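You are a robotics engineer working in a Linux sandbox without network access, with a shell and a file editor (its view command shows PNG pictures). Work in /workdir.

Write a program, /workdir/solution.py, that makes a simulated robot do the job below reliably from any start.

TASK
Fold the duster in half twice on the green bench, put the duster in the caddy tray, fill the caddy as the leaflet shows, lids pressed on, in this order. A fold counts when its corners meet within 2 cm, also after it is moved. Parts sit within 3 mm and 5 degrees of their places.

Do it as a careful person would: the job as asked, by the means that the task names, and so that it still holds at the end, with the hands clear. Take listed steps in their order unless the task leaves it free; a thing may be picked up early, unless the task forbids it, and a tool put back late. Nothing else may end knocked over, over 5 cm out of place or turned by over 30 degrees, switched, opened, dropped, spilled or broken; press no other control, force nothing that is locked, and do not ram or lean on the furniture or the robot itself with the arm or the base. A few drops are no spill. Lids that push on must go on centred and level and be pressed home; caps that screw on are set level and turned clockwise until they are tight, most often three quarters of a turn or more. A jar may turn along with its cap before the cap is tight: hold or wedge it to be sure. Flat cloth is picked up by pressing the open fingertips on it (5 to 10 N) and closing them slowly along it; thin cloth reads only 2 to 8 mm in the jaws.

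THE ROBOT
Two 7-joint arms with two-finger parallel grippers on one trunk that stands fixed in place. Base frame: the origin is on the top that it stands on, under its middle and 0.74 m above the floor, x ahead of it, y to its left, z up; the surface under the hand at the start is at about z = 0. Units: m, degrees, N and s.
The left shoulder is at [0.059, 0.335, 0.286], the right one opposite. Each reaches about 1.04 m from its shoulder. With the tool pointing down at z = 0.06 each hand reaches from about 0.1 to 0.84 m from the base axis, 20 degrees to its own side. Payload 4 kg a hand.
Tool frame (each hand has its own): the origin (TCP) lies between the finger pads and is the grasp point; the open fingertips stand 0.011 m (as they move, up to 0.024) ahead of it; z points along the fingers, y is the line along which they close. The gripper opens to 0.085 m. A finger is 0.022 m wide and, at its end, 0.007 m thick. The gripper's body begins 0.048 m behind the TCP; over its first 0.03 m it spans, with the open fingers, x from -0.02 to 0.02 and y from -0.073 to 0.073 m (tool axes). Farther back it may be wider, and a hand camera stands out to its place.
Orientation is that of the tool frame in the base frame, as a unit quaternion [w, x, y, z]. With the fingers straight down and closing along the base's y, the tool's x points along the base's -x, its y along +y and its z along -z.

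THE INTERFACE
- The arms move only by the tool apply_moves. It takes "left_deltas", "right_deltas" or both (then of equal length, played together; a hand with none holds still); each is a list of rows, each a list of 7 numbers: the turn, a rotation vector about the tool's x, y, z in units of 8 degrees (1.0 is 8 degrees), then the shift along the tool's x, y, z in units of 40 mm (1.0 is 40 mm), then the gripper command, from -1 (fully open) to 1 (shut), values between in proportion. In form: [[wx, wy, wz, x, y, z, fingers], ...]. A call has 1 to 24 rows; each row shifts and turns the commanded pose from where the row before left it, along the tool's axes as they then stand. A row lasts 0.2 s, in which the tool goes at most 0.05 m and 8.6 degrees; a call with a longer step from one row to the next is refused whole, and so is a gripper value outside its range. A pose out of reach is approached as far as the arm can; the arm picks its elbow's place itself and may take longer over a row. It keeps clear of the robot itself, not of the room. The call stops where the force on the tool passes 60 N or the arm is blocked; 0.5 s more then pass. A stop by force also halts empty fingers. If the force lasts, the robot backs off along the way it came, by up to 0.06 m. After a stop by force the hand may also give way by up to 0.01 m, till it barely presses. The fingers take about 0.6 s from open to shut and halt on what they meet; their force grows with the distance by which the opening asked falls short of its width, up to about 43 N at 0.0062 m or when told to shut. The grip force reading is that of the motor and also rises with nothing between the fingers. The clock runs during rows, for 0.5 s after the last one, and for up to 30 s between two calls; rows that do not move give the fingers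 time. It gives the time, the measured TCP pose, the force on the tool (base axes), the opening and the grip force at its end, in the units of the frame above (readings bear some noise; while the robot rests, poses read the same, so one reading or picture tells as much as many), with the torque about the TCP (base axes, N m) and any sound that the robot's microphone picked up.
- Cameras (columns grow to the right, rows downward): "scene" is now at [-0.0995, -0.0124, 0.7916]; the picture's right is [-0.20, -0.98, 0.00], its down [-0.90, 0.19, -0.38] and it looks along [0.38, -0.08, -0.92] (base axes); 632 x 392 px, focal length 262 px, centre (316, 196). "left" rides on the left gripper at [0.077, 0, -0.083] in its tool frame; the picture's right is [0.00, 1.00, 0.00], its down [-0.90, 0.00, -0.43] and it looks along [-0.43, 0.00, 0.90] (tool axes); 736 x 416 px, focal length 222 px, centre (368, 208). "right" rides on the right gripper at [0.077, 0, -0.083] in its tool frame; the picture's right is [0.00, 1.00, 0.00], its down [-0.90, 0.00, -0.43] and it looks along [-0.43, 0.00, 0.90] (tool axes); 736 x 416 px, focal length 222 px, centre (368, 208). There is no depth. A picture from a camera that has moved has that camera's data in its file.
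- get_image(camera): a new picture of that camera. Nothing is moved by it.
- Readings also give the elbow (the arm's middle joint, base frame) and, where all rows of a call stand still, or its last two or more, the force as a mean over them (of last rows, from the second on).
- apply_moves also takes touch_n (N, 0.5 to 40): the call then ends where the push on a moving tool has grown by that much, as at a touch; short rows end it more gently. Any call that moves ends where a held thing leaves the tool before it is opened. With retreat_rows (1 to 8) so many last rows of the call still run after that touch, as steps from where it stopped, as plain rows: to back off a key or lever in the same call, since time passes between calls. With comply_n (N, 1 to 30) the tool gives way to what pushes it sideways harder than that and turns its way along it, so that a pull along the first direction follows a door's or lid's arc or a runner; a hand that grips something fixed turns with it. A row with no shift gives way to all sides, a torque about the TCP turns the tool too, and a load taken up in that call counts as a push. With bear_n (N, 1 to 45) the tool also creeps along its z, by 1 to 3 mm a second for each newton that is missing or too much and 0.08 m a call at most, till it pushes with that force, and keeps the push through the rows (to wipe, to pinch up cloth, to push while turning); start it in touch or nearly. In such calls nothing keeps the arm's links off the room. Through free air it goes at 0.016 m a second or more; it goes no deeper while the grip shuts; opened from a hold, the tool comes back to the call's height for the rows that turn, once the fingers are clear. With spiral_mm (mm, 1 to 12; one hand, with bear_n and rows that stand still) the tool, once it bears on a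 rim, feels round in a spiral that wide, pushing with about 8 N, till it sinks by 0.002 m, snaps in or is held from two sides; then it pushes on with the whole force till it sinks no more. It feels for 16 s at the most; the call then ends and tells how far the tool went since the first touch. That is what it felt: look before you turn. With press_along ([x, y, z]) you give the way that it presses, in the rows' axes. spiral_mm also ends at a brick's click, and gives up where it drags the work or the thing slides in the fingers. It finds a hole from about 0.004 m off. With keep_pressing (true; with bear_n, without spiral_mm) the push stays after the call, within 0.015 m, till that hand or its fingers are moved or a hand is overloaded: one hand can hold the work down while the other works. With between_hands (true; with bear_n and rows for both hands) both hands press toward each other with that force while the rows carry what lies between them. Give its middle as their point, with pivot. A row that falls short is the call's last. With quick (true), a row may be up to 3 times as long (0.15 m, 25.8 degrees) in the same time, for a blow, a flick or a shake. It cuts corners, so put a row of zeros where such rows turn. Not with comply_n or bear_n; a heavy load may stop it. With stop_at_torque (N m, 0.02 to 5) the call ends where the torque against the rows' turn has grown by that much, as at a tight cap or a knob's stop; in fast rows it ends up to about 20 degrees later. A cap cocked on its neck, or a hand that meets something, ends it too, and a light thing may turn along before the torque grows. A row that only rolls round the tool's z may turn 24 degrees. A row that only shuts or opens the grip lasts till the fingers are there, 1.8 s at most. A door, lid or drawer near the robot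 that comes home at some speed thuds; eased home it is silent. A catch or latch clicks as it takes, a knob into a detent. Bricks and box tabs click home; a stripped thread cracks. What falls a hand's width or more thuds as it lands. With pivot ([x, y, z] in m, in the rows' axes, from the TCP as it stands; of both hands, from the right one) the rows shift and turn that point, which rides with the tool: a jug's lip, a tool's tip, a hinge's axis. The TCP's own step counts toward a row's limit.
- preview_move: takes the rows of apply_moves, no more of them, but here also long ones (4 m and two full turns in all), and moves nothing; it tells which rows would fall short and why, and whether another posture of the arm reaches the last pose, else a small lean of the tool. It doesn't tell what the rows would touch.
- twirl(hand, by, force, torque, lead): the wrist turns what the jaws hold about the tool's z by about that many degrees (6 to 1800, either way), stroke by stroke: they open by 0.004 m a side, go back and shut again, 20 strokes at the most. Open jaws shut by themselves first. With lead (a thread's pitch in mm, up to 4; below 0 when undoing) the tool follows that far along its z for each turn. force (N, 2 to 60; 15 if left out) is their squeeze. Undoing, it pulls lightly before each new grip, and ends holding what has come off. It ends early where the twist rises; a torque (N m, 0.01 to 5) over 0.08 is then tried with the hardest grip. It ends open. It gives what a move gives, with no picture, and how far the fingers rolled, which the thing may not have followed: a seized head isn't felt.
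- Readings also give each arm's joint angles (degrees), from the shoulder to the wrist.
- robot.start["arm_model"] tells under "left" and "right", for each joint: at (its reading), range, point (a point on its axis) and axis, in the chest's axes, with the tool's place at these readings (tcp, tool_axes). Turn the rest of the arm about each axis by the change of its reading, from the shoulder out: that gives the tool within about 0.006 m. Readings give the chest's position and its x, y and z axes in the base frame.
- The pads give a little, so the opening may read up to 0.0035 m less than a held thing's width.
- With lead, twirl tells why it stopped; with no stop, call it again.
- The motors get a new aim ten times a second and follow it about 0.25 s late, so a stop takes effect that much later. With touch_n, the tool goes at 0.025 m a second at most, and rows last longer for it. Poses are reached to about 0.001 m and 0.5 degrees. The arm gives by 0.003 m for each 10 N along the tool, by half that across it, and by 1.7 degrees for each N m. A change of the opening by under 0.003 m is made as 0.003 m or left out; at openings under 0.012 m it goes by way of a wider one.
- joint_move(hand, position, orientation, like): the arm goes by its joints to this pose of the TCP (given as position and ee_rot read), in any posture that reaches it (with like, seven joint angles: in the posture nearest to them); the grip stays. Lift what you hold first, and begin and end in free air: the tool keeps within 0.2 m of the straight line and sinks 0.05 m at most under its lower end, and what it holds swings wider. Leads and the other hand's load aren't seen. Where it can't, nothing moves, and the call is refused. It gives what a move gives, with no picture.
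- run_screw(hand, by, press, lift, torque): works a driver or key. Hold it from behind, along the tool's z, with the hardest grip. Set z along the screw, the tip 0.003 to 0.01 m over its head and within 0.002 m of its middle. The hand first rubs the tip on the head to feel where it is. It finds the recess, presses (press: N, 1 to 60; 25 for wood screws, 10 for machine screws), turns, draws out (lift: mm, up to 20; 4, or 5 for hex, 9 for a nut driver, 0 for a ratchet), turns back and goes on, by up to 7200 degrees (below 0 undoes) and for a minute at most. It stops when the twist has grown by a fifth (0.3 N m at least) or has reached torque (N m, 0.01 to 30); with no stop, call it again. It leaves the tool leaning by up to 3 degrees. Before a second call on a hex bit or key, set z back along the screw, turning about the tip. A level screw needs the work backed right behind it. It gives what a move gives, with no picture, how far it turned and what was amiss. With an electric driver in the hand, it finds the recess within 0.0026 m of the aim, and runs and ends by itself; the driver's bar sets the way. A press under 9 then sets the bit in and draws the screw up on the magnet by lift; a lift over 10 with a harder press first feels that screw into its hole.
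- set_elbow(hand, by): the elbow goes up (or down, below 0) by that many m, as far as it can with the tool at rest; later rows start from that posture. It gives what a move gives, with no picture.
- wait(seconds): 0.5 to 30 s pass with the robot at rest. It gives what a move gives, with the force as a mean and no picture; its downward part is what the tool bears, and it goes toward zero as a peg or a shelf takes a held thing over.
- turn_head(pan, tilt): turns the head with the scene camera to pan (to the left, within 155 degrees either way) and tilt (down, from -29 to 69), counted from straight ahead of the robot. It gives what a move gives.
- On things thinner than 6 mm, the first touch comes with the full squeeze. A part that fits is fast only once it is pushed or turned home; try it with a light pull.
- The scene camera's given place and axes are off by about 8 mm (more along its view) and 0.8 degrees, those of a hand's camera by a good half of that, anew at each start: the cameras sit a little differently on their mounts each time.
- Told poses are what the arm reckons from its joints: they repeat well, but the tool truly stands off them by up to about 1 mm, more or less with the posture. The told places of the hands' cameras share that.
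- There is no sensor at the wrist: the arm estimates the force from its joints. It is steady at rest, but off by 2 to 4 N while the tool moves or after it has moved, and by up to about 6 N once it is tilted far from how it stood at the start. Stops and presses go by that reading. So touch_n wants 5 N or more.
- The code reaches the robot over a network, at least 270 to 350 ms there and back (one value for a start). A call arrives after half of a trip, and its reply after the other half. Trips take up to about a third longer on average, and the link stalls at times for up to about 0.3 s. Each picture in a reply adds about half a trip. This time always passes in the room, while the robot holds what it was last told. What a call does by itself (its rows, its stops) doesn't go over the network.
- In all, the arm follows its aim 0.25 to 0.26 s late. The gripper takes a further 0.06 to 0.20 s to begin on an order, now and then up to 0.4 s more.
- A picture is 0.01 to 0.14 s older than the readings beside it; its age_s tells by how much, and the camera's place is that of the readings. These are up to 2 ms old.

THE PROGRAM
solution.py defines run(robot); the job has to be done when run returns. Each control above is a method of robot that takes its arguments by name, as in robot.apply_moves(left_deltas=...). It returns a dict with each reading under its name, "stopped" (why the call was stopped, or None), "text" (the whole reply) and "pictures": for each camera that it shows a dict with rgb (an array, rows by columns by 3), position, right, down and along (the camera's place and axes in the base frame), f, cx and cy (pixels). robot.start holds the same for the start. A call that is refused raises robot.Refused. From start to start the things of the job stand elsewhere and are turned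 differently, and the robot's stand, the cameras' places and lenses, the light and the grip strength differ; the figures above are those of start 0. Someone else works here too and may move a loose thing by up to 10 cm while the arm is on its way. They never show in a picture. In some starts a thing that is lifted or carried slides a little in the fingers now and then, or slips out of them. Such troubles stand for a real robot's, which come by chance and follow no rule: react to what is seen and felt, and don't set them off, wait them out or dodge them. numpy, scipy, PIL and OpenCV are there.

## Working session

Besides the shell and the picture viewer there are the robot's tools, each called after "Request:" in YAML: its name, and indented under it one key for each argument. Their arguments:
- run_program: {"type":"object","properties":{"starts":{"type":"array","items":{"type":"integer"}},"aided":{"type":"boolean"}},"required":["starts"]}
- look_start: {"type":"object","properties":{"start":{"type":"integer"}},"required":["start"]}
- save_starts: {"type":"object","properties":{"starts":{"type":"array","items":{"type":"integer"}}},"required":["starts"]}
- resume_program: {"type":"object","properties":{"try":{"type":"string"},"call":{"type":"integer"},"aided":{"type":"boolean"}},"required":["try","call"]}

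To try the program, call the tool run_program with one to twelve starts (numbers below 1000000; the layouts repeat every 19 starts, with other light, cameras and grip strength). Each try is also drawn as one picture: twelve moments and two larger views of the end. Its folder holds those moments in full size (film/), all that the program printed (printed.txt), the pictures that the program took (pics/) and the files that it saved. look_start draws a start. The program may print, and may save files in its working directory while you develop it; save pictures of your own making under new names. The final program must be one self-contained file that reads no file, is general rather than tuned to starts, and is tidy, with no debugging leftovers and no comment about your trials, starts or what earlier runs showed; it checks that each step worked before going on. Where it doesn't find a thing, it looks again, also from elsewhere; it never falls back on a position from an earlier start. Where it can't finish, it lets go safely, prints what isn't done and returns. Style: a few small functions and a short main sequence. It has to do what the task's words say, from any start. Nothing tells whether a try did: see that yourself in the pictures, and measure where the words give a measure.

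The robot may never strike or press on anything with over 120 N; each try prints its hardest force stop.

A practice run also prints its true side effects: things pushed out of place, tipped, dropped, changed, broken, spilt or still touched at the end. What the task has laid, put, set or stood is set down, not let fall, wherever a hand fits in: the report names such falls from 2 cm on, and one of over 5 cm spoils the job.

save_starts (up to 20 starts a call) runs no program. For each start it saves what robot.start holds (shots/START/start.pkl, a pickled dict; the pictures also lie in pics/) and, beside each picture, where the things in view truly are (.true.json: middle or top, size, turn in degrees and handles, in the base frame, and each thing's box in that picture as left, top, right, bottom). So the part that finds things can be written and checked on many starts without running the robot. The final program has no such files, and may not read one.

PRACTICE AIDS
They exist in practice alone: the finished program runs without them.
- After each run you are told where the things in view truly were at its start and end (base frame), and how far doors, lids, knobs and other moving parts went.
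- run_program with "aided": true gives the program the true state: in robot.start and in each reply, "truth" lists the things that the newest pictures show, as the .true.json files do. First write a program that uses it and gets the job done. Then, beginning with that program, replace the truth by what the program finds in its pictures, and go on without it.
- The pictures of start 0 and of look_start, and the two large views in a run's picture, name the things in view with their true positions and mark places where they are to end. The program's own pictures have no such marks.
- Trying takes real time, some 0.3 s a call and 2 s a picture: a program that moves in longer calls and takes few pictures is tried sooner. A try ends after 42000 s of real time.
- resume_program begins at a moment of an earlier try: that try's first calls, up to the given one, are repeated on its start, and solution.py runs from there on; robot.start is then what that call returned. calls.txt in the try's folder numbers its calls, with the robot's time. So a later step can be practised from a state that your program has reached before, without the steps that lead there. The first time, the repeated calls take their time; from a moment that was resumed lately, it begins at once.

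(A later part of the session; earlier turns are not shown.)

```bash
cd /workdir && cat > dev/exp16.py <<'E'
EX={'n':0}
_advance=advance
def advance(*a,**k):
    EX['n']+=1
    if EX['n']>12: raise SystemExit
    return _advance(*a,**k)
def fill_caddy(rig): pass
_run=run
def run(robot):
    with suppress(SystemExit): _run(robot)
E
dev/build.sh dev/notes.py dev/exp16.py; cat dev/t_dry.py | head -70; time dev/dry.sh "12 16" "18 1"
```

```text
DUPLICATES ['advance', 'fill_caddy', 'run']
import os,sys,time; sys.path.insert(0,'/workdir/dev')
from off import *; from truth_tab import truth
import cv2
for s in map(int,sys.argv[1:]):
    ns=load_src('/workdir/dev/notes.py','/workdir/dev/why.py'); globals().update({k:v for k,v in ns.items() if k[:2]!='__'})
    f=Fake(ns,s); f.truth=None; T=truth(s); c=level([t for t in T if t['name']=='care caddy'][0]['centre']); L=[t for t in T if t['name']=='caddy leaflet'][0]['centre'][1]-c[1]
    rig=Rig(f); f.rig=rig; rig.folded=False; rig.room=Room(pose(c),pose(c),(L-.225,L+.225)); cy=c[1]
    W=lambda h:max(rig.state[h+'_grip_width'],.004); rig.width=W
    def rect(x,y,a,b,ang=5): return np.array([x,cy+y,.002])+np.array([[a,b,0],[-a,b,0],[-a,-b,0],[a,-b,0]])/2@turn(Z,ang).T
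    d=[t for t in T if t['name']=='duster'][0]['centre']; S={'poly':rect(d[0],d[1]-cy,.09,.16,20)}
    def look(rig,h):
        tool=rig.tool(h); cam=tool@pose(CAMERA,np.transpose([[0,1,0],unit([-.9,0,-.43]),unit([-.43,0,.9])]))
        p=Picture(np.zeros((416,736,3),np.float32)+np.float32([.5,.58,.5]),cam,222,np.array([367.5,207.5]),np.pad(np.ones((412,732),np.uint8),2)); Q=S['poly']; m=Q.mean(0)
        for ins,col in ((0,(1.15,.92,.25)),(.002,(.85,.27,.2)),(.007,(1.15,.92,.25))):
            R=Q+unit(m-Q)*ins+(ins>.005)*S.get('closed',0*X)*.008; R=np.concatenate([np.linspace(a,b,30) for a,b in zip(R,np.roll(R,1,0))]); R=R[(R-cam[:3,3])@cam[:3,2]>.02]
            cv2.fillPoly(p.rgb,[(p.project(R)*8).astype(np.int32)],col,8,3)
        for piece in hand_hulls(W(h)): cv2.fillConvexPoly(p.free,cv2.convexHull(p.project(apply(tool,piece)).clip(-9000,9000).astype(np.int32)),0)
        return p
    ns['look']=look
    rig.glide({h:[pose(level(rig.tool(h)[:3,3],.24),downward())] for h in HANDS}); rig.travel('left',pose(c+[-.02,.5,.2],downward(0,-15)))
    stand_back(rig,-.3); [view(rig,'left',p) for p in SURVEY['left']]; m=np.array([.39,cy+.5,0]); rig.travel('left',pose(m+[0,-.06,.25],downward(200,-15)))
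    out=[]; ns['log']=lambda *a:out.append(a[-1] if len(a)>1 else a[0][4:]) if a[0][:3]=='ACT' else print('WHY',out[-2:],*[np.round(x,3) if isinstance(x,(float,np.ndarray)) else x for x in a]) if os.environ.get('WHY') and ('dies at row' in a or 'swing' in a[0] or 'IK' in str(a)) else None
    def case(name,poly,closed=0*X,stuck=False,flat=True,reset=False):
        S.update(poly=poly,closed=closed); t=f.t; out.append('| '+name)
        try:
            V=overview(rig,poly.mean(0))
            if reset: V.__dict__['layers']=None
            if not flat: V.middle_line=lambda:None
            advance(rig,V,2*stuck if stuck else int(reset),True)
        except Trouble as e: out.append('!'+str(e))
        out.append(f'{f.t-t:.0f}s')
    L2=rect(.383,min(.4,.243-cy)+.042,.288,.144,45); L4=rect((c[0]+.39)/2-.06,.315,.144,.144,88)
    case('hang',rect(d[0],d[1]-cy,.12,.16,20),stuck=True)
    case('near',rect(.5,.43,.24,.18,8)); case('far',rect(.43,.455,.288,.288),flat=False,closed=-X)
    case('f1far',rect(.535,.46,.288,.288)); case('f1',rect(.43,.445,.288,.288))
    case('r2',L2,heading(-45),reset=True); case('f2',L2,heading(-45))
    case('r4',L4,1.4*heading(-47),reset=True); case('h4',L4,1.4*heading(-47),reset=True,stuck=True); case('stow',L4,1.4*heading(-47))
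    case('tray',rect(c[0],.079,.144,.144,0)+.02*Z,reset=True); case('kite',rect(.42,.42,.16,.16,45),1.4*X,reset=True)
    print(s,c[:2].round(2),*out)
12 [ 0.42 -0.21] | hang H[40] 46s | near S-[40,40] 50s | far S+[40,40] 47s | f1far 45s | f1 42s | r2 S-[40,40] 47s | f2 61s | r4 s9-[40,40] 74s | h4 H[40] 42s | stow 43s | tray H[40] 39s | kite s11-[40,40] 57s
16 [ 0.42 -0.11] | hang H[40] 36s | near S-[40,40] 46s | far S+[40,40] 50s | f1far S-[40,40] 47s | f1 43s | r2 S-[40,40] 50s | f2 61s | r4 na na na s9-[40,40] 65s | h4 H[40] 42s | stow 38s | tray H[40] 39s | kite s11-[40,40] 55s
18 [ 0.42 -0.16] | hang H[40] 36s | near S-[40,40] 46s | far S+[40,40] 46s | f1far 45s | f1 42s | r2 S-[40,40] 50s | f2 61s | r4 na na na s9-[40,40] 75s | h4 H[40] 42s | stow 35s | tray H[40] 39s | kite s11-[40,40] 58s
1 [ 0.36 -0.16] | hang H[40] 36s | near S-[40,40] 48s | far S+[40,40] 47s | f1far 47s | f1 47s | r2 S-[40,40] 57s | f2 65s | r4 s9-[40,40] 64s | h4 H[40] 42s | stow 36s | tray H[40] 54s | kite s11-[40,40] 59s
real	0m24.459s
user	0m45.887s
sys	0m0.497s
```

Request:
run_program:
  starts: [145,164,183,130,149,168,132,151,170,77,80,81]
  aided: true

```text
start 145: the program ran to its end; ended at 711 s after 305 calls; force stops 0; side effects: none; picture: runs/033_start145/film.png
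truly, at the start (base frame, m): duster middle [0.398, 0.289, 0.018], its own corners [[0.33, 0.22, 0.01], [0.308, 0.315, 0.005], [0.453, 0.268, 0.025], [0.455, 0.212, 0.001]], 21% lying open; green bench top [0.375, -0.185, 0.0], turned 90.0 degrees; caddy tray top [0.415, -0.128, 0.018], turned 90.0 degrees; small oil bottle middle [0.221, -0.546, 0.015], turned 180.0 degrees; small cleaner bottle middle [0.499, -0.549, 0.015], turned -180.0 degrees; small cream bottle middle [0.346, -0.538, 0.015], turned 178.0 degrees; polish tin middle [0.25, -0.06, 0.026], turned -90.0 degrees; polish tin middle [0.25, -0.145, 0.026], turned -90.0 degrees; shine brush middle [0.237, -0.427, 0.028], turned -90.0 degrees; polish knob middle [0.409, -0.53, 0.014], turned 6.0 degrees; polish lid middle [0.218, -0.314, 0.017], turned 170.0 degrees; polish lid middle [0.219, -0.219, 0.017], turned 100.0 degrees; care caddy middle [0.415, -0.207, 0.026], turned -90.0 degrees; caddy board middle [0.365, -0.255, 0.006], turned -90.0 degrees; caddy leaflet middle [0.649, -0.196, 0.133], turned -88.0 degrees
truly, at the end (base frame, m): duster middle [0.498, 0.232, 0.011], its own corners [[0.416, 0.169, 0.002], [0.542, 0.174, 0.029], [0.555, 0.17, 0.02], [0.386, 0.205, 0.001]], 29% lying open; green bench top [0.375, -0.185, 0.0], turned 90.0 degrees; caddy tray top [0.415, -0.128, 0.018], turned 90.0 degrees; small oil bottle middle [0.221, -0.546, 0.015], turned 180.0 degrees; small cleaner bottle middle [0.499, -0.549, 0.015], turned -180.0 degrees; small cream bottle middle [0.346, -0.538, 0.015], turned 178.0 degrees; polish tin middle [0.25, -0.06, 0.026], turned -90.0 degrees; polish tin middle [0.25, -0.145, 0.026], turned -90.0 degrees; shine brush middle [0.237, -0.427, 0.028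], turned -90.0 degrees; polish knob middle [0.409, -0.53, 0.014], turned 6.0 degrees; polish lid middle [0.218, -0.314, 0.017], turned 170.0 degrees; polish lid middle [0.219, -0.219, 0.017], turned 100.0 degrees; care caddy middle [0.415, -0.207, 0.026], turned -90.0 degrees; caddy board middle [0.365, -0.255, 0.006], turned -90.0 degrees; caddy leaflet middle [0.649, -0.196, 0.133], turned -88.0 degrees; leather coin purse middle [0.405, 0.496, 0.008], turned -4.0 degrees
truly, parts that move: brown mailer right inner wall turns from 90 (shut) to 0 (open) degrees: 0 at the start, 0 to 0 on the way, 0 at the end; brown mailer right wall top turns from 90 (shut) to 0 (open) degrees: 0 at the start, 0 to 0 on the way, 0 at the end; brown mailer right outer wall turns from 90 (shut) to 0 (open) degrees: -0 at the start, -0 to -0 on the way, -0 at the end; brown mailer right lid wing turns from 90 (shut) to 0 (open) degrees: 0 at the start, 0 to 0 on the way, 0 at the end
duster: the duster is not in the fingers; trying again

start 164: the program ran to its end; ended at 730 s after 315 calls; force stops 0; side effects: none; picture: runs/033_start164/film.png
truly, at the start (base frame, m): duster middle [0.398, 0.289, 0.018], its own corners [[0.33, 0.22, 0.01], [0.308, 0.315, 0.005], [0.453, 0.268, 0.025], [0.455, 0.212, 0.001]], 21% lying open; green bench top [0.375, -0.185, 0.0], turned 90.0 degrees; caddy tray top [0.415, -0.128, 0.018], turned 90.0 degrees; small oil bottle middle [0.221, -0.546, 0.015], turned 180.0 degrees; small cleaner bottle middle [0.499, -0.549, 0.015], turned -180.0 degrees; small cream bottle middle [0.346, -0.538, 0.015], turned 178.0 degrees; polish tin middle [0.25, -0.06, 0.026], turned -90.0 degrees; polish tin middle [0.25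, -0.145, 0.026], turned -90.0 degrees; shine brush middle [0.237, -0.427, 0.028], turned -90.0 degrees; polish knob middle [0.409, -0.53, 0.014], turned 6.0 degrees; polish lid middle [0.218, -0.314, 0.017], turned 170.0 degrees; polish lid middle [0.219, -0.219, 0.017], turned 100.0 degrees; care caddy middle [0.415, -0.207, 0.026], turned -90.0 degrees; caddy leaflet middle [0.649, -0.196, 0.133], turned -88.0 degrees; caddy board middle [0.365, -0.255, 0.006], turned -90.0 degrees
truly, at the end (base frame, m): duster middle [0.462, 0.245, 0.005], its own corners [[0.55, 0.399, 0.001], [0.515, 0.137, 0.003], [0.361, 0.079, 0.001], [0.314, 0.364, 0.001]], 75% lying open; green bench top [0.375, -0.185, 0.0], turned 90.0 degrees; caddy tray top [0.415, -0.128, 0.018], turned 90.0 degrees; small oil bottle middle [0.221, -0.546, 0.015], turned 180.0 degrees; small cleaner bottle middle [0.499, -0.549, 0.015], turned -180.0 degrees; small cream bottle middle [0.346, -0.538, 0.015], turned 178.0 degrees; polish tin middle [0.25, -0.06, 0.026], turned -90.0 degrees; polish tin middle [0.25, -0.145, 0.026], turned -90.0 degrees; shine brush middle [0.237, -0.427, 0.028], turned -90.0 degrees; polish knob middle [0.409, -0.53, 0.014], turned 6.0 degrees; polish lid middle [0.218, -0.314, 0.017], turned 170.0 degrees; polish lid middle [0.219, -0.219, 0.017], turned 100.0 degrees; care caddy middle [0.415, -0.207, 0.026], turned -90.0 degrees; caddy board middle [0.365, -0.255, 0.006], turned -90.0 degrees; caddy leaflet middle [0.649, -0.196, 0.133], turned -88.0 degrees; leather coin purse middle [0.405, 0.496, 0.008], turned -4.0 degrees
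truly, parts that move: brown mailer right inner wall turns from 90 (shut) to 0 (open) degrees: 0 at the start, 0 to 0 on the way, 0 at the end; brown mailer right wall top turns from 90 (shut) to 0 (open) degrees: 0 at the start, 0 to 0 on the way, 0 at the end; brown mailer right lid wing turns from 90 (shut) to 0 (open) degrees: 0 at the start, 0 to 0 on the way, 0 at the end; brown mailer right front ear turns from 90 (shut) to 0 (open) degrees: -0 at the start, -0 to -0 on the way, -0 at the end
duster: the fingers closed on nothing; trying again

start 183: the program ran to its end; ended at 782 s after 346 calls; force stops 0; side effects: none; picture: runs/033_start183/film.png
truly, at the start (base frame, m): duster middle [0.398, 0.289, 0.018], its own corners [[0.33, 0.22, 0.01], [0.308, 0.315, 0.005], [0.453, 0.268, 0.025], [0.455, 0.212, 0.001]], 21% lying open; green bench top [0.375, -0.185, 0.0], turned 90.0 degrees; caddy tray top [0.415, -0.128, 0.018], turned 90.0 degrees; small oil bottle middle [0.221, -0.546, 0.015], turned 180.0 degrees; small cleaner bottle middle [0.499, -0.549, 0.015], turned -180.0 degrees; small cream bottle middle [0.346, -0.538, 0.015], turned 178.0 degrees; polish tin middle [0.25, -0.06, 0.026], turned -90.0 degrees; polish tin middle [0.25, -0.145, 0.026], turned -90.0 degrees; shine brush middle [0.237, -0.427, 0.028], turned -90.0 degrees; polish knob middle [0.409, -0.53, 0.014], turned 6.0 degrees; polish lid middle [0.218, -0.314, 0.017], turned 170.0 degrees; polish lid middle [0.219, -0.219, 0.017], turned 100.0 degrees; caddy board middle [0.365, -0.255, 0.006], turned -90.0 degrees; care caddy middle [0.415, -0.207, 0.026], turned -90.0 degrees; caddy leaflet middle [0.649, -0.196, 0.133], turned -88.0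 degrees
truly, at the end (base frame, m): duster middle [0.335, 0.102, 0.007], its own corners [[0.228, 0.102, 0.001], [0.225, 0.113, 0.001], [0.288, 0.197, 0.001], [0.322, 0.198, 0.002]], 32% lying open; green bench top [0.375, -0.185, 0.0], turned 90.0 degrees; caddy tray top [0.415, -0.128, 0.018], turned 90.0 degrees; small oil bottle middle [0.221, -0.546, 0.015], turned 180.0 degrees; small cleaner bottle middle [0.499, -0.549, 0.015], turned -180.0 degrees; small cream bottle middle [0.346, -0.538, 0.015], turned 178.0 degrees; polish tin middle [0.25, -0.06, 0.026], turned -90.0 degrees; polish tin middle [0.25, -0.145, 0.026], turned -90.0 degrees; shine brush middle [0.237, -0.427, 0.028], turned -90.0 degrees; polish knob middle [0.409, -0.53, 0.014], turned 6.0 degrees; polish lid middle [0.218, -0.314, 0.017], turned 170.0 degrees; polish lid middle [0.219, -0.219, 0.017], turned 100.0 degrees; care caddy middle [0.415, -0.207, 0.026], turned -90.0 degrees; caddy board middle [0.365, -0.255, 0.006], turned -90.0 degrees; caddy leaflet middle [0.649, -0.196, 0.133], turned -88.0 degrees
truly, parts that move: brown mailer right inner wall turns from 90 (shut) to 0 (open) degrees: 0 at the start, 0 to 0 on the way, 0 at the end; brown mailer right wall top turns from 90 (shut) to 0 (open) degrees: 0 at the start, 0 to 0 on the way, 0 at the end; brown mailer right lid wing turns from 90 (shut) to 0 (open) degrees: 0 at the start, 0 to 0 on the way, 0 at the end; brown mailer right front ear turns from 90 (shut) to 0 (open) degrees: -0 at the start, -0 to -0 on the way, -0 at the end

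start 130: the program ran to its end; ended at 333 s after 147 calls; force stops 0; side effects: none; picture: runs/033_start130/film.png
truly, at the start (base frame, m): duster middle [0.372, 0.397, 0.021], its own corners [[0.32, 0.367, 0.001], [0.292, 0.436, 0.003], [0.402, 0.368, 0.029], [0.413, 0.305, 0.001]], 20% lying open; green bench top [0.375, -0.085, 0.0], turned 90.0 degrees; caddy tray top [0.415, -0.028, 0.018], turned 90.0 degrees; small oil bottle middle [0.309, -0.325, 0.053], turned 101.0 degrees; small cleaner bottle middle [0.486, -0.442, 0.015], turned -179.0 degrees; small cream bottle middle [0.36, -0.345, 0.053], turned -90.0 degrees; polish tin middle [0.196, 0.053, 0.023], turned 125.0 degrees; polish tin middle [0.25, -0.045, 0.026], turned -90.0 degrees; shine brush middle [0.206, -0.399, 0.025], turned 26.0 degrees; polish knob middle [0.363, -0.438, 0.014], turned -10.0 degrees; polish lid middle [0.25, -0.217, 0.017], turned 90.0 degrees; polish lid middle [0.226, -0.139, 0.017], turned -116.0 degrees; care caddy middle [0.415, -0.107, 0.026], turned -90.0 degrees; caddy board middle [0.365, -0.155, 0.006], turned -90.0 degrees; caddy leaflet middle [0.663, -0.095, 0.133], turned -87.0 degrees
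truly, at the end (base frame, m): duster middle [0.417, -0.02, 0.022], its own corners [[0.355, 0.057, 0.023], [0.362, 0.061, 0.019], [0.355, 0.059, 0.019], [0.358, 0.059, 0.022]], 26% lying open; green bench top [0.375, -0.085, 0.0], turned 90.0 degrees; caddy tray top [0.415, -0.028, 0.018], turned 90.0 degrees; small oil bottle middle [0.309, -0.325, 0.053], turned 101.0 degrees; small cleaner bottle middle [0.486, -0.442, 0.015], turned -179.0 degrees; small cream bottle middle [0.36, -0.345, 0.053], turned -90.0 degrees; polish tin middle [0.196, 0.053, 0.023], turned 125.0 degrees; polish tin middle [0.25, -0.045, 0.026], turned -90.0 degrees; shine brush middle [0.206, -0.399, 0.025], turned 26.0 degrees; polish knob middle [0.363, -0.438, 0.014], turned -10.0 degrees; polish lid middle [0.25, -0.217, 0.017], turned 90.0 degrees; polish lid middle [0.226, -0.139, 0.017], turned -116.0 degrees; care caddy middle [0.415, -0.107, 0.026], turned -90.0 degrees; caddy board middle [0.365, -0.155, 0.006], turned -90.0 degrees; caddy leaflet middle [0.663, -0.095, 0.133], turned -87.0 degrees
truly, parts that move: brown mailer right inner wall turns from 90 (shut) to 0 (open) degrees: 0 at the start, 0 to 0 on the way, 0 at the end; brown mailer right wall top turns from 90 (shut) to 0 (open) degrees: 0 at the start, 0 to 0 on the way, 0 at the end; brown mailer right lid wing turns from 90 (shut) to 0 (open) degrees: 0 at the start, 0 to 0 on the way, 0 at the end
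The duster lies folded in the tray and the caddy is filled.

start 149: the program ran to its end; ended at 520 s after 241 calls; force stops 0; side effects: none; picture: runs/033_start149/film.png
truly, at the start (base frame, m): duster middle [0.372, 0.397, 0.021], its own corners [[0.32, 0.367, 0.001], [0.292, 0.436, 0.003], [0.402, 0.368, 0.029], [0.413, 0.305, 0.001]], 20% lying open; green bench top [0.375, -0.085, 0.0], turned 90.0 degrees; caddy tray top [0.415, -0.028, 0.018], turned 90.0 degrees; small oil bottle middle [0.309, -0.325, 0.053], turned 101.0 degrees; small cleaner bottle middle [0.486, -0.442, 0.015], turned -179.0 degrees; small cream bottle middle [0.36, -0.345, 0.053], turned -90.0 degrees; polish tin middle [0.196, 0.053, 0.023], turned 125.0 degrees; polish tin middle [0.25, -0.045, 0.026], turned -90.0 degrees; shine brush middle [0.206, -0.399, 0.025], turned 26.0 degrees; polish knob middle [0.363, -0.438, 0.014], turned -10.0 degrees; polish lid middle [0.25, -0.217, 0.017], turned 90.0 degrees; polish lid middle [0.226, -0.139, 0.017], turned -116.0 degrees; care caddy middle [0.415, -0.107, 0.026], turned -90.0 degrees; caddy board middle [0.365, -0.155, 0.006], turned -90.0 degrees; caddy leaflet middle [0.663, -0.095, 0.133], turned -87.0 degrees; leather coin purse middle [0.405, 0.596, 0.008], turned -4.0 degrees
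truly, at the end (base frame, m): duster middle [0.409, -0.025, 0.022], its own corners [[0.338, 0.039, 0.031], [0.347, 0.053, 0.02], [0.335, 0.044, 0.019], [0.337, 0.037, 0.029]], 27% lying open; green bench top [0.375, -0.085, 0.0], turned 90.0 degrees; caddy tray top [0.415, -0.028, 0.018], turned 90.0 degrees; small oil bottle middle [0.309, -0.325, 0.053], turned 101.0 degrees; small cleaner bottle middle [0.486, -0.442, 0.015], turned -179.0 degrees; small cream bottle middle [0.36, -0.345, 0.053], turned -90.0 degrees; polish tin middle [0.196, 0.053, 0.023], turned 125.0 degrees; polish tin middle [0.25, -0.045, 0.026], turned -90.0 degrees; shine brush middle [0.206, -0.399, 0.025], turned 26.0 degrees; polish knob middle [0.363, -0.438, 0.014], turned -10.0 degrees; polish lid middle [0.25, -0.217, 0.017], turned 90.0 degrees; polish lid middle [0.226, -0.139, 0.017], turned -116.0 degrees; care caddy middle [0.415, -0.107, 0.026], turned -90.0 degrees; caddy board middle [0.365, -0.155, 0.006], turned -90.0 degrees; caddy leaflet middle [0.663, -0.095, 0.133], turned -87.0 degrees
truly, parts that move: brown mailer right inner wall turns from 90 (shut) to 0 (open) degrees: 0 at the start, 0 to 0 on the way, 0 at the end; brown mailer right wall top turns from 90 (shut) to 0 (open) degrees: 0 at the start, 0 to 0 on the way, 0 at the end; brown mailer right lid wing turns from 90 (shut) to 0 (open) degrees: 0 at the start, 0 to 0 on the way, 0 at the end; brown mailer right outer wall turns from 90 (shut) to 0 (open) degrees: -0 at the start, -0 to -0 on the way, -0 at the end
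The duster lies folded in the tray and the caddy is filled.

start 168: the program ran to its end; ended at 703 s after 305 calls; force stops 0; side effects: none; picture: runs/033_start168/film.png
truly, at the start (base frame, m): duster middle [0.372, 0.397, 0.021], its own corners [[0.32, 0.367, 0.001], [0.292, 0.436, 0.003], [0.402, 0.367, 0.029], [0.413, 0.305, 0.001]], 20% lying open; green bench top [0.375, -0.085, 0.0], turned 90.0 degrees; caddy tray top [0.415, -0.028, 0.018], turned 90.0 degrees; small oil bottle middle [0.309, -0.325, 0.053], turned 101.0 degrees; small cleaner bottle middle [0.486, -0.442, 0.015], turned -179.0 degrees; small cream bottle middle [0.36, -0.345, 0.053], turned -90.0 degrees; polish tin middle [0.196, 0.053, 0.023], turned 125.0 degrees; polish tin middle [0.25, -0.045, 0.026], turned -90.0 degrees; shine brush middle [0.206, -0.399, 0.025], turned 26.0 degrees; polish knob middle [0.363, -0.439, 0.014], turned -10.0 degrees; polish lid middle [0.25, -0.217, 0.017], turned 90.0 degrees; polish lid middle [0.226, -0.139, 0.017], turned -116.0 degrees; care caddy middle [0.415, -0.107, 0.026], turned -90.0 degrees; caddy leaflet middle [0.663, -0.096, 0.133], turned -87.0 degrees; caddy board middle [0.365, -0.155, 0.006], turned -90.0 degrees
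truly, at the end (base frame, m): duster middle [0.543, 0.369, 0.006], its own corners [[0.516, 0.211, 0.001], [0.46, 0.238, 0.001], [0.479, 0.522, 0.001], [0.63, 0.43, 0.002]], 58% lying open; green bench top [0.375, -0.085, 0.0], turned 90.0 degrees; caddy tray top [0.415, -0.028, 0.018], turned 90.0 degrees; small oil bottle middle [0.309, -0.325, 0.053], turned 101.0 degrees; small cleaner bottle middle [0.486, -0.442, 0.015], turned -179.0 degrees; small cream bottle middle [0.36, -0.345, 0.053], turned -90.0 degrees; polish tin middle [0.196, 0.053, 0.023], turned 125.0 degrees; polish tin middle [0.25, -0.045, 0.026], turned -90.0 degrees; shine brush middle [0.206, -0.399, 0.025], turned 26.0 degrees; polish knob middle [0.363, -0.439, 0.014], turned -10.0 degrees; polish lid middle [0.25, -0.217, 0.017], turned 90.0 degrees; polish lid middle [0.226, -0.139, 0.017], turned -116.0 degrees; care caddy middle [0.415, -0.107, 0.026], turned -90.0 degrees; caddy board middle [0.365, -0.155, 0.006], turned -90.0 degrees; caddy leaflet middle [0.663, -0.096, 0.133], turned -87.0 degrees; leather coin purse middle [0.405, 0.596, 0.008], turned -4.0 degrees
truly, parts that move: brown mailer right inner wall turns from 90 (shut) to 0 (open) degrees: 0 at the start, 0 to 0 on the way, 0 at the end; brown mailer right wall top turns from 90 (shut) to 0 (open) degrees: 0 at the start, 0 to 0 on the way, 0 at the end; brown mailer right lid wing turns from 90 (shut) to 0 (open) degrees: 0 at the start, 0 to 0 on the way, 0 at the end

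start 132: the program ran to its end; ended at 599 s after 279 calls; force stops 0; side effects: none; picture: runs/033_start132/film.png
truly, at the start (base frame, m): duster middle [0.341, 0.354, 0.02], its own corners [[0.29, 0.325, 0.001], [0.259, 0.388, 0.008], [0.353, 0.327, 0.05], [0.395, 0.26, 0.001]], 20% lying open; green bench top [0.375, -0.135, 0.0], turned 90.0 degrees; caddy tray top [0.415, -0.078, 0.018], turned 90.0 degrees; small oil bottle middle [0.391, -0.481, 0.015], turned 0.0 degrees; small cleaner bottle middle [0.509, -0.429, 0.053], turned -2.0 degrees; small cream bottle middle [0.413, -0.37, 0.053], turned 23.0 degrees; polish tin middle [0.219, -0.016, 0.026], turned 172.0 degrees; polish tin middle [0.211, -0.095, 0.026], turned 57.0 degrees; shine brush middle [0.2, -0.347, 0.027], turned -177.0 degrees; polish knob middle [0.297, -0.395, 0.035], turned -90.0 degrees; polish lid middle [0.25, -0.267, 0.017], turned 90.0 degrees; polish lid middle [0.207, -0.188, 0.017], turned 166.0 degrees; care caddy middle [0.415, -0.157, 0.026], turned -90.0 degrees; caddy board middle [0.365, -0.205, 0.006], turned -90.0 degrees; caddy leaflet middle [0.671, -0.203, 0.133], turned -87.0 degrees
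truly, at the end (base frame, m): duster middle [0.437, 0.28, 0.007], its own corners [[0.547, 0.338, 0.006], [0.507, 0.206, 0.005], [0.288, 0.154, 0.001], [0.34, 0.284, 0.003]], 65% lying open; green bench top [0.375, -0.135, 0.0], turned 90.0 degrees; caddy tray top [0.415, -0.078, 0.018], turned 90.0 degrees; small oil bottle middle [0.391, -0.481, 0.015], turned 0.0 degrees; small cleaner bottle middle [0.509, -0.429, 0.053], turned -2.0 degrees; small cream bottle middle [0.413, -0.37, 0.053], turned 23.0 degrees; polish tin middle [0.219, -0.016, 0.026], turned 172.0 degrees; polish tin middle [0.211, -0.095, 0.026], turned 57.0 degrees; shine brush middle [0.2, -0.347, 0.027], turned -177.0 degrees; polish knob middle [0.297, -0.395, 0.035], turned -90.0 degrees; polish lid middle [0.25, -0.267, 0.017], turned 90.0 degrees; polish lid middle [0.207, -0.188, 0.017], turned 166.0 degrees; care caddy middle [0.415, -0.157, 0.026], turned -90.0 degrees; caddy board middle [0.365, -0.205, 0.006], turned -90.0 degrees; caddy leaflet middle [0.671, -0.203, 0.133], turned -87.0 degrees; leather coin purse middle [0.405, 0.546, 0.008], turned -4.0 degrees
truly, parts that move: brown mailer right inner wall turns from 90 (shut) to 0 (open) degrees: 0 at the start, 0 to 0 on the way, 0 at the end; brown mailer right outer wall turns from 90 (shut) to 0 (open) degrees: -0 at the start, -0 to -0 on the way, -0 at the end; brown mailer right lid wing turns from 90 (shut) to 0 (open) degrees: 0 at the start, 0 to 0 on the way, 0 at the end; brown mailer right wall top turns from 90 (shut) to 0 (open) degrees: 0 at the start, 0 to 0 on the way, 0 at the end

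start 151: the program ran to its end; ended at 591 s after 265 calls; force stops 0; side effects: none; picture: runs/033_start151/film.png
truly, at the start (base frame, m): duster middle [0.341, 0.354, 0.02], its own corners [[0.29, 0.325, 0.001], [0.259, 0.388, 0.008], [0.353, 0.327, 0.05], [0.395, 0.26, 0.001]], 20% lying open; green bench top [0.375, -0.135, 0.0], turned 90.0 degrees; caddy tray top [0.415, -0.078, 0.018], turned 90.0 degrees; small oil bottle middle [0.391, -0.481, 0.015], turned 0.0 degrees; small cleaner bottle middle [0.509, -0.429, 0.053], turned -2.0 degrees; small cream bottle middle [0.413, -0.37, 0.053], turned 23.0 degrees; polish tin middle [0.219, -0.016, 0.026], turned 172.0 degrees; polish tin middle [0.211, -0.095, 0.026], turned 57.0 degrees; shine brush middle [0.2, -0.347, 0.027], turned -177.0 degrees; polish knob middle [0.297, -0.395, 0.035], turned -90.0 degrees; polish lid middle [0.25, -0.267, 0.017], turned 90.0 degrees; polish lid middle [0.207, -0.188, 0.017], turned 166.0 degrees; care caddy middle [0.415, -0.157, 0.026], turned -90.0 degrees; caddy leaflet middle [0.671, -0.203, 0.133], turned -87.0 degrees; caddy board middle [0.365, -0.205, 0.006], turned -90.0 degrees
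truly, at the end (base frame, m): duster middle [0.416, -0.068, 0.022], its own corners [[0.353, 0.006, 0.029], [0.365, 0.012, 0.025], [0.352, 0.007, 0.021], [0.353, 0.007, 0.027]], 27% lying open; green bench top [0.375, -0.135, 0.0], turned 90.0 degrees; caddy tray top [0.415, -0.078, 0.018], turned 90.0 degrees; small oil bottle middle [0.391, -0.481, 0.015], turned 0.0 degrees; small cleaner bottle middle [0.509, -0.429, 0.053], turned -2.0 degrees; small cream bottle middle [0.413, -0.37, 0.053], turned 23.0 degrees; polish tin middle [0.219, -0.016, 0.026], turned 172.0 degrees; polish tin middle [0.211, -0.095, 0.026], turned 57.0 degrees; shine brush middle [0.2, -0.347, 0.027], turned -177.0 degrees; polish knob middle [0.297, -0.395, 0.035], turned -90.0 degrees; polish lid middle [0.25, -0.267, 0.017], turned 90.0 degrees; polish lid middle [0.207, -0.188, 0.017], turned 166.0 degrees; care caddy middle [0.415, -0.157, 0.026], turned -90.0 degrees; caddy board middle [0.365, -0.205, 0.006], turned -90.0 degrees; caddy leaflet middle [0.671, -0.203, 0.133], turned -87.0 degrees
truly, parts that move: brown mailer right inner wall turns from 90 (shut) to 0 (open) degrees: 0 at the start, 0 to 0 on the way, 0 at the end; brown mailer right lid wing turns from 90 (shut) to 0 (open) degrees: 0 at the start, 0 to 0 on the way, 0 at the end; brown mailer right front ear turns from 90 (shut) to 0 (open) degrees: -0 at the start, -0 to -0 on the way, -0 at the end; brown mailer right wall top turns from 90 (shut) to 0 (open) degrees: 0 at the start, 0 to 0 on the way, 0 at the end
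The duster lies folded in the tray and the caddy is filled.

start 170: the program ran to its end; ended at 632 s after 278 calls; force stops 0; side effects: none; picture: runs/033_start170/film.png
truly, at the start (base frame, m): duster middle [0.341, 0.354, 0.02], its own corners [[0.29, 0.325, 0.001], [0.259, 0.388, 0.008], [0.353, 0.327, 0.05], [0.395, 0.26, 0.001]], 20% lying open; green bench top [0.375, -0.135, 0.0], turned 90.0 degrees; caddy tray top [0.415, -0.078, 0.018], turned 90.0 degrees; small oil bottle middle [0.391, -0.481, 0.015], turned 0.0 degrees; small cleaner bottle middle [0.509, -0.429, 0.053], turned -2.0 degrees; small cream bottle middle [0.413, -0.37, 0.053], turned 23.0 degrees; polish tin middle [0.219, -0.016, 0.026], turned 172.0 degrees; polish tin middle [0.211, -0.095, 0.026], turned 57.0 degrees; shine brush middle [0.2, -0.347, 0.027], turned -177.0 degrees; polish knob middle [0.297, -0.395, 0.035], turned -90.0 degrees; polish lid middle [0.25, -0.267, 0.017], turned 90.0 degrees; polish lid middle [0.207, -0.188, 0.017], turned 166.0 degrees; caddy leaflet middle [0.671, -0.203, 0.133], turned -87.0 degrees; care caddy middle [0.415, -0.157, 0.026], turned -90.0 degrees; caddy board middle [0.365, -0.205, 0.006], turned -90.0 degrees
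truly, at the end (base frame, m): duster middle [0.435, 0.319, 0.012], its own corners [[0.251, 0.327, 0.006], [0.425, 0.247, 0.003], [0.6, 0.248, 0.01], [0.419, 0.289, 0.001]], 32% lying open; green bench top [0.375, -0.135, 0.0], turned 90.0 degrees; caddy tray top [0.415, -0.078, 0.018], turned 90.0 degrees; small oil bottle middle [0.391, -0.481, 0.015], turned 0.0 degrees; small cleaner bottle middle [0.509, -0.429, 0.053], turned -2.0 degrees; small cream bottle middle [0.413, -0.37, 0.053], turned 23.0 degrees; polish tin middle [0.219, -0.016, 0.026], turned 172.0 degrees; polish tin middle [0.211, -0.095, 0.026], turned 57.0 degrees; shine brush middle [0.2, -0.347, 0.027], turned -177.0 degrees; polish knob middle [0.297, -0.395, 0.035], turned -90.0 degrees; polish lid middle [0.25, -0.267, 0.017], turned 90.0 degrees; polish lid middle [0.207, -0.188, 0.017], turned 166.0 degrees; care caddy middle [0.415, -0.157, 0.026], turned -90.0 degrees; caddy board middle [0.365, -0.205, 0.006], turned -90.0 degrees; caddy leaflet middle [0.671, -0.203, 0.133], turned -87.0 degrees; leather coin purse middle [0.405, 0.546, 0.008], turned -4.0 degrees
truly, parts that move: brown mailer right inner wall turns from 90 (shut) to 0 (open) degrees: 0 at the start, 0 to 0 on the way, 0 at the end; brown mailer right wall top turns from 90 (shut) to 0 (open) degrees: 0 at the start, 0 to 0 on the way, 0 at the end; brown mailer right outer wall turns from 90 (shut) to 0 (open) degrees: -0 at the start, -0 to -0 on the way, -0 at the end; brown mailer right lid wing turns from 90 (shut) to 0 (open) degrees: 0 at the start, 0 to 0 on the way, 0 at the end; brown mailer right back ear turns from 90 (shut) to 0 (open) degrees: 0 at the start, 0 to 0 on the way, 0 at the end

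start 77: the program ran to its end; ended at 372 s after 157 calls; force stops 0; side effects: none; picture: runs/033_start77/film.png
truly, at the start (base frame, m): duster middle [0.391, 0.361, 0.022], its own corners [[0.322, 0.299, 0.005], [0.308, 0.387, 0.001], [0.439, 0.337, 0.025], [0.438, 0.268, 0.001]], 20% lying open; green bench top [0.325, -0.135, 0.0], turned 90.0 degrees; caddy tray top [0.365, -0.078, 0.018], turned 90.0 degrees; small oil bottle middle [0.414, -0.489, 0.015], turned 2.0 degrees; small cleaner bottle middle [0.264, -0.383, 0.053], turned -104.0 degrees; small cream bottle middle [0.31, -0.395, 0.053], turned -90.0 degrees; polish tin middle [0.184, 0.043, 0.021], turned -31.0 degrees; polish tin middle [0.175, -0.051, 0.026], turned -46.0 degrees; shine brush middle [0.185, -0.407, 0.028], turned -102.0 degrees; polish knob middle [0.26, -0.432, 0.035], turned 76.0 degrees; polish lid middle [0.192, -0.315, 0.017], turned -172.0 degrees; polish lid middle [0.178, -0.169, 0.017], turned -65.0 degrees; care caddy middle [0.365, -0.157, 0.026], turned -90.0 degrees; caddy board middle [0.315, -0.205, 0.006], turned -90.0 degrees; caddy leaflet middle [0.593, -0.259, 0.133], turned -90.0 degrees
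truly, at the end (base frame, m): duster middle [0.372, -0.07, 0.022], its own corners [[0.312, 0.008, 0.024], [0.32, 0.013, 0.019], [0.313, 0.012, 0.02], [0.31, 0.008, 0.022]], 26% lying open; green bench top [0.325, -0.135, 0.0], turned 90.0 degrees; caddy tray top [0.365, -0.078, 0.018], turned 90.0 degrees; small oil bottle middle [0.414, -0.489, 0.015], turned 2.0 degrees; small cleaner bottle middle [0.264, -0.383, 0.053], turned -104.0 degrees; small cream bottle middle [0.31, -0.395, 0.053], turned -90.0 degrees; polish tin middle [0.184, 0.043, 0.021], turned -31.0 degrees; polish tin middle [0.175, -0.051, 0.026], turned -46.0 degrees; shine brush middle [0.185, -0.407, 0.028], turned -102.0 degrees; polish knob middle [0.26, -0.432, 0.035], turned 76.0 degrees; polish lid middle [0.192, -0.315, 0.017], turned -172.0 degrees; polish lid middle [0.178, -0.169, 0.017], turned -65.0 degrees; care caddy middle [0.365, -0.157, 0.026], turned -90.0 degrees; caddy board middle [0.315, -0.205, 0.006], turned -90.0 degrees; caddy leaflet middle [0.593, -0.259, 0.133], turned -90.0 degrees
truly, parts that move: brown mailer right inner wall turns from 90 (shut) to 0 (open) degrees: 0 at the start, 0 to 0 on the way, 0 at the end; brown mailer right lid wing turns from 90 (shut) to 0 (open) degrees: 0 at the start, 0 to 0 on the way, 0 at the end; brown mailer right back ear turns from 90 (shut) to 0 (open) degrees: 0 at the start, 0 to 0 on the way, 0 at the end; brown mailer right outer wall turns from 90 (shut) to 0 (open) degrees: -0 at the start, -0 to -0 on the way, -0 at the end; brown mailer right wall top turns from 90 (shut) to 0 (open) degrees: 0 at the start, 0 to 0 on the way, 0 at the end
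The duster lies folded in the tray and the caddy is filled.

start 80: the program ran to its end; ended at 319 s after 145 calls; force stops 0; side effects: none; picture: runs/033_start80/film.png
truly, at the start (base frame, m): duster middle [0.388, 0.344, 0.018], its own corners [[0.303, 0.277, 0.014], [0.295, 0.354, 0.008], [0.446, 0.356, 0.001], [0.433, 0.251, 0.001]], 21% lying open; green bench top [0.375, -0.135, 0.0], turned 90.0 degrees; caddy tray top [0.415, -0.078, 0.018], turned 90.0 degrees; small oil bottle middle [0.364, -0.49, 0.015], turned 2.0 degrees; small cleaner bottle middle [0.482, -0.374, 0.053], turned 83.0 degrees; small cream bottle middle [0.434, -0.481, 0.015], turned -1.0 degrees; polish tin middle [0.222, 0.009, 0.026], turned -70.0 degrees; polish tin middle [0.329, -0.39, 0.026], turned -174.0 degrees; shine brush middle [0.206, -0.412, 0.028], turned 162.0 degrees; polish knob middle [0.495, -0.502, 0.014], turned 0.0 degrees; polish lid middle [0.21, -0.311, 0.017], turned 163.0 degrees; polish lid middle [0.25, -0.181, 0.017], turned 90.0 degrees; care caddy middle [0.415, -0.157, 0.026], turned -90.0 degrees; caddy board middle [0.365, -0.205, 0.006], turned -90.0 degrees; caddy leaflet middle [0.661, -0.147, 0.133], turned -88.0 degrees
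truly, at the end (base frame, m): duster middle [0.41, -0.068, 0.021], its own corners [[0.347, 0.004, 0.025], [0.349, 0.009, 0.019], [0.34, 0.004, 0.02], [0.34, 0.004, 0.023]], 27% lying open; green bench top [0.375, -0.135, 0.0], turned 90.0 degrees; caddy tray top [0.415, -0.078, 0.018], turned 90.0 degrees; small oil bottle middle [0.364, -0.49, 0.015], turned 2.0 degrees; small cleaner bottle middle [0.482, -0.374, 0.053], turned 83.0 degrees; small cream bottle middle [0.434, -0.481, 0.015], turned -1.0 degrees; polish tin middle [0.222, 0.009, 0.026], turned -70.0 degrees; polish tin middle [0.329, -0.39, 0.026], turned -174.0 degrees; shine brush middle [0.206, -0.412, 0.028], turned 162.0 degrees; polish knob middle [0.495, -0.502, 0.014], turned 0.0 degrees; polish lid middle [0.21, -0.311, 0.017], turned 163.0 degrees; polish lid middle [0.25, -0.181, 0.017], turned 90.0 degrees; care caddy middle [0.415, -0.157, 0.026], turned -90.0 degrees; caddy board middle [0.365, -0.205, 0.006], turned -90.0 degrees; caddy leaflet middle [0.661, -0.147, 0.133], turned -88.0 degrees
truly, parts that move: brown mailer right inner wall turns from 90 (shut) to 0 (open) degrees: 0 at the start, 0 to 0 on the way, 0 at the end; brown mailer right wall top turns from 90 (shut) to 0 (open) degrees: 0 at the start, 0 to 0 on the way, 0 at the end; brown mailer right outer wall turns from 90 (shut) to 0 (open) degrees: -0 at the start, -0 to -0 on the way, -0 at the end
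The duster lies folded in the tray and the caddy is filled.

start 81: the program ran to its end; ended at 379 s after 155 calls; force stops 0; side effects: none; picture: runs/033_start81/film.png
truly, at the start (base frame, m): duster middle [0.403, 0.285, 0.016], its own corners [[0.307, 0.26, 0.001], [0.335, 0.347, 0.01], [0.473, 0.258, 0.001], [0.415, 0.185, 0.001]], 25% lying open; green bench top [0.375, -0.185, 0.0], turned 90.0 degrees; caddy tray top [0.415, -0.128, 0.018], turned 90.0 degrees; small oil bottle middle [0.269, -0.388, 0.053], turned 101.0 degrees; small cleaner bottle middle [0.571, -0.509, 0.015], turned -112.0 degrees; small cream bottle middle [0.47, -0.549, 0.015], turned -179.0 degrees; polish tin middle [0.208, -0.05, 0.026], turned -23.0 degrees; polish tin middle [0.192, -0.128, 0.021], turned -96.0 degrees; polish knob middle [0.315, -0.553, 0.014], turned -170.0 degrees; polish lid middle [0.228, -0.31, 0.017], turned 36.0 degrees; polish lid middle [0.25, -0.231, 0.017], turned 90.0 degrees; care caddy middle [0.415, -0.207, 0.026], turned -90.0 degrees; caddy board middle [0.365, -0.255, 0.006], turned -90.0 degrees; caddy leaflet middle [0.666, -0.244, 0.133], turned -91.0 degrees
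truly, at the end (base frame, m): duster middle [0.413, -0.123, 0.022], its own corners [[0.345, -0.052, 0.024], [0.353, -0.045, 0.019], [0.343, -0.05, 0.02], [0.344, -0.052, 0.022]], 27% lying open; green bench top [0.375, -0.185, 0.0], turned 90.0 degrees; caddy tray top [0.415, -0.128, 0.018], turned 90.0 degrees; small oil bottle middle [0.269, -0.388, 0.053], turned 101.0 degrees; small cleaner bottle middle [0.571, -0.509, 0.015], turned -112.0 degrees; small cream bottle middle [0.47, -0.549, 0.015], turned -179.0 degrees; polish tin middle [0.208, -0.05, 0.026], turned -23.0 degrees; polish tin middle [0.192, -0.128, 0.021], turned -96.0 degrees; shine brush middle [0.194, -0.45, 0.025], turned 162.0 degrees; polish knob middle [0.315, -0.553, 0.014], turned -170.0 degrees; polish lid middle [0.228, -0.31, 0.017], turned 36.0 degrees; polish lid middle [0.25, -0.231, 0.017], turned 90.0 degrees; care caddy middle [0.415, -0.207, 0.026], turned -90.0 degrees; caddy board middle [0.365, -0.255, 0.006], turned -90.0 degrees; caddy leaflet middle [0.666, -0.244, 0.133], turned -91.0 degrees
truly, parts that move: brown mailer right inner wall turns from 90 (shut) to 0 (open) degrees: 0 at the start, 0 to 0 on the way, 0 at the end; brown mailer right wall top turns from 90 (shut) to 0 (open) degrees: 0 at the start, 0 to 0 on the way, 0 at the end; brown mailer right back ear turns from 90 (shut) to 0 (open) degrees: 0 at the start, 0 to 0 on the way, 0 at the end; brown mailer right outer wall turns from 90 (shut) to 0 (open) degrees: -0 at the start, -0 to -0 on the way, -0 at the end; brown mailer right lid wing turns from 90 (shut) to 0 (open) degrees: 0 at the start, 0 to 0 on the way, 0 at the end
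The duster lies folded in the tray and the caddy is filled.
```

```bash
cd /workdir; for s in 145 164 183 130 149 168 132 151 170 77 80 81; do echo == $s; grep -hE "VIEW|TROUBLE|ACT|drag" runs/033_start$s/log.txt | cut -c9-170 | sed -E 's/ t [0-9]+//; s/ L None//; s/\[[0-9]+,[0-9]+\] (\[[0-9,]+\] bl \[[0-9,]+\] w [0-9]+ hem [0-9]+ )?//; s/VIEW /V/; s/ACT //; s/  drag.*/D/; s/open 0//' | tr '\n' '|'; echo; done
```

```text
== 145
V31 .21 3-2 2-33|D|V45 .44 0h4 3h2 1-29|s15-[44,44]|V73 .75 0h3 3h2 1-29|S+[28,24]|V99 .81 off [45,4,5,11] z[1,1,8,1] -hhh|nh|s20-[32,28]|V125 .83 off [31,24,5,4] z[1,1,1,1] -hh|s24+[32,28]|V149 .73 2h3 1-2 0-46|s24-[28,96]|V173 .69 2-30 1h1 0h2|s24+[28,28]|V197 .78 2h3 1-10|V221 L 2 .51 GAP [34,2] z[1,8,1,1]|V254 L 4 .27 GAP 42 [[-10,-30,2],[-10,-32,11],[0,0,1],[31,-23,8]]|V273 .28 GAP 37 [[-21,-19,19],[-19,-27,31],[0,0,24],[3,2,24]]|H[36]|V289 .29 0h2 2-48 3-85|H[12]|TROUBLE the duster is not in the fingers|V305 .29 0h2 1-66 2-46 3-86|
== 164
V33 .21 3-1 2-33 2-115|D|V47 .44 0h3 2-65 3h3 1-27|s15-[44,21]|V73 .77 0h3 3h2 2-14 1-28|S+[23,32]|V99 .86 off [23,2,4,28] z[4,1,1,1] hh|s24-[48,32]|V123 .68 1-31 0h2 3h2 2-15|s24+[63,44]|V147 .73 1h2 0h5 3-43 2-2|s24-[80,27]|V171 .78 0h3 3h3 2-12|s18+[21,92]|V197 .84 off [19,12,3,9] z[1,1,1,1] hh-|s23-[44,27]|V223 .73 2-66 0h3|s24+[48,23]|V247 .68 2h1 1-20 0-28 3-3|TROUBLE the fingers closed on nothing|V267 .65 2h1 1-20 0-28|s24-[23,32]|V291 .78 2h2 0h3 3-53|s24+[27,32]|V315 .75 2h2 1-53 0h2 3-1|
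== 183
V30 .21 3-2 2-33 2-115|D|V45 .44 0h3 3h3 1-29|s15-[41,43]|V72 .8 0h2 3h2 2-12 1-31|S+[23,32]|V98 .81 off [1,2,31,7] z[1,1,1,1] hhhh|V122 L 2 .51 GAP [9,9] z[1,1,1,1]|regripl|V163 .27 GAP 29 [[-19,-12,1],[6,-5,4],[0,0,3],[-21,-16,1]]|D|V178 .28 GAP 29 [[-10,-22,2],[8,-2,4],[0,0,3],[-11,-24,1]]|na|s8-[20,93]|V211 .4 1-65 1h4 0h2 0-109 3h3 2-78|D|V226 .43 1h3 0h1 0-106 3h3 2-82|s7-[41,35]|V254 .69 1h1 0h2 3h3|S+[32,32]|V281 .84 off [3,4,8,2] z[1,3,1,1] hhhh|V305 L 2 .5 GAP [1,3] z[1,1,2,2]|regripl|V346 .32 3-182 3-108 2h2 1-2|
== 130
V31 .2 3h2 2-114 1-4|D|V46 .49 0h3 3h2 3-28 1h2|S-[25,25]|V71 .86 off [1,18,4,1] z[1,1,1,1] hhhh|V95 L 2 .52 GAP [6,8] z[1,3,1,1]|V128 L 4 .26 GAP 11 [[-2,0,4],[9,-1,1],[0,0,2],[1,1,3]]|V147 L 4 .26 GAP 9 [[0,-2,23],[7,2,19],[0,0,19],[3,0,22]]|
== 149
V31 .2 3-2 2-114|D|V46 .23 0-33 3h3 2-86 1-29|D|V61 .38 0-8 2-66 3h3 1-31|D|V76 .67 0-14 3h3 2h2|s22-[63,20]|V102 .72 0h3 3h1 2h3 1-84|s24+[23,50]|V126 .72 0-3 3-27 2h2 1h2|s24-[83,23]|V150 .78 0-2 3h2 2h3 1-29|nh|nh|nh|nh|nh|D|V165 .9 off [3,31,3,4] z[11,1,1,1] hhh-|V189 L 2 .51 GAP [11,9] z[11,2,1,8]|V222 L 4 .26 GAP 20 [[3,-1,13],[18,4,1],[0,0,1],[4,-5,9]]|V241 L 4 .27 GAP 21 [[3,-5,31],[12,9,20],[0,0,19],[2,-7,29]]|
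== 168
V29 .2 3h3 2-115 1-4|D|V43 .46 0h5 3-75 3-2 3-26 2-56 1-15|s12-[65,21]|V70 .8 0h2 3h2 1-12|S+[51,25]|V96 .82 off [5,4,14,28] z[1,1,1,3] -hhh|s24-[25,61]|V120 .78 1-13 0h2 3h2 2-15|S+[55,55]|V145 .89 off [5,3,6,14] z[1,1,1,1] -hh-|s24-[65,51]|V169 .79 1-13 0h2 3h2 2-27|s24+[51,47]|V193 .76 0-45 3h3 2-3|s24-[65,61]|V217 .71 1-33 0h2 3h1 2-45|V241 .52 0-138 2-128 2h3 3h3 0h3|s24-[47,55]|V266 .52 1-3 0-66 2h3|s24-[80,61]|V290 .36 1-16 0-76 2-29|D|V305 .58 1-5 0-73 2-15|
== 132
V32 .2 3h3 2-119|D|V47 .4 0-26 2-53 3h3 1-27|D|V63 .46 0-28 2-49 3h4 1-25|s15-[20,43]|V91 .84 off [14,12,2,1] z[1,1,1,1] hhh-|S+[23,23]|V116 .8 0h3 3h4 2h3 1h1|V140 .53 0h3 2-144 2h2 3h2|s24-[49,49]|V165 .3 0h4 3-44 2-96|D|V180 .39 0h3 3-43 2-141 2h2|D|V195 .4 0h3 3-43 1-142 2h2|S-[61,52]|V220 .28 3-3 0h4 1-104 2-41 2h2|H[20]|V236 .34 2h3 0-76 3-91|D|V251 .37 2h3 0-70|s12+[29,41]|V279 .65 2h2 0-48 3-84|
== 151
V32 .2 3-1 2-117|D|V47 .23 3-2 2-96 1-28|D|V62 .37 0h3 2-62 3h2 1-29|s8-[20,24]|V90 .82 off [9,49,9,1] z[1,3,1,1] hhh-|S+[24,36]|V115 .79 0h3 3h1 2h2|s24-[24,27]|V139 .75 0-4 3h2 2h2 1-41|s24+[32,24]|V163 .73 0h2 3-15 2-45|s24-[27,36]|V187 .71 0-55 3-4 2h2 1-41|V213 L 2 .51 GAP [8,9] z[4,1,1,4]|V246 L 4 .26 GAP 19 [[-3,1,8],[16,4,5],[0,0,1],[0,1,7]]|V265 L 4 .27 GAP 14 [[1,-1,29],[13,5,25],[0,0,21],[1,0,27]]|
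== 170
V29 .2 3h2 2-118|D|V44 .46 0-29 2-51 3h3 1-29|s14-[41,23]|V70 .77 0h4 3h2 2h2 1-28|S+[32,20]|V94 .8 0h4 3h2 2h1 1h3|V118 .53 0h85 2-145 2h2 3h2|nh|D|V133 .53 0h86 2-145 2h2 3h3|S-[43,35]|V157 .37 0h18 0-99 1-117 2h4|D|V172 .43 0h4 0-98 1-133 2h3 3h3|S-[41,23]|V197 .46 0h3 3h1 2-83 2h3|H[20]|V213 .33 1-76 0h3 2-33 3-56|D|V228 .36 1-74 0h4 0-72 2-13|na|na|na|na|na|na|na|s13+[52,43]|V262 .3 2h6 1-85|H[32]|V278 .32 0-5 1h3 0-64|
== 77
V33 .2 3h3 1-11|D|V47 .48 0h3 3-86 3h1 1h3|S-[24,19]|V72 .85 off [3,16,2,1] z[1,1,2,2] hhhh|V103 L 2 .51 GAP [4,4] z[3,3,1,1]|V136 L 4 .26 GAP 12 [[-1,0,6],[9,-2,1],[0,0,3],[-2,0,4]]|V157 L 4 .26 GAP 12 [[-1,-4,24],[7,1,19],[0,0,20],[-3,-4,22]]|
== 80
V30 .21 3h3 2-70|D|V44 .55 0h4 3h2 1h2|S-[24,24]|V69 .84 off [5,19,2,1] z[1,1,1,2] hhhh|V93 L 2 .51 GAP [4,2] z[3,3,1,1]|V126 L 4 .27 GAP 14 [[3,6,6],[12,1,1],[0,0,2],[-2,3,4]]|V145 L 4 .27 GAP 11 [[7,0,25],[9,5,19],[0,0,20],[0,0,23]]|
== 81
V33 .25 3-2 2-43 1-10|D|V53 .53 0h3 3h2 3-31 1h3|S-[56,24]|V79 .83 off [9,15,4,1] z[1,1,1,3] hhhh|V103 L 2 .51 GAP [5,5] z[3,3,1,1]|V136 L 4 .27 GAP 15 [[-1,3,5],[12,-3,1],[0,0,1],[0,3,3]]|V155 L 4 .27 GAP 12 [[2,-2,24],[10,5,19],[0,0,20],[1,-2,22]]|
```

```bash
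cd /workdir && python3 dev/t_pairs.py 6 .8 033:145:45,73,99,125,149,173 033:164:73,99,123,147,171,197 033:168:43,70,96,120,145,169 033:132:91,116,140 033:170:70,94,118
```

```text
(no output)
```

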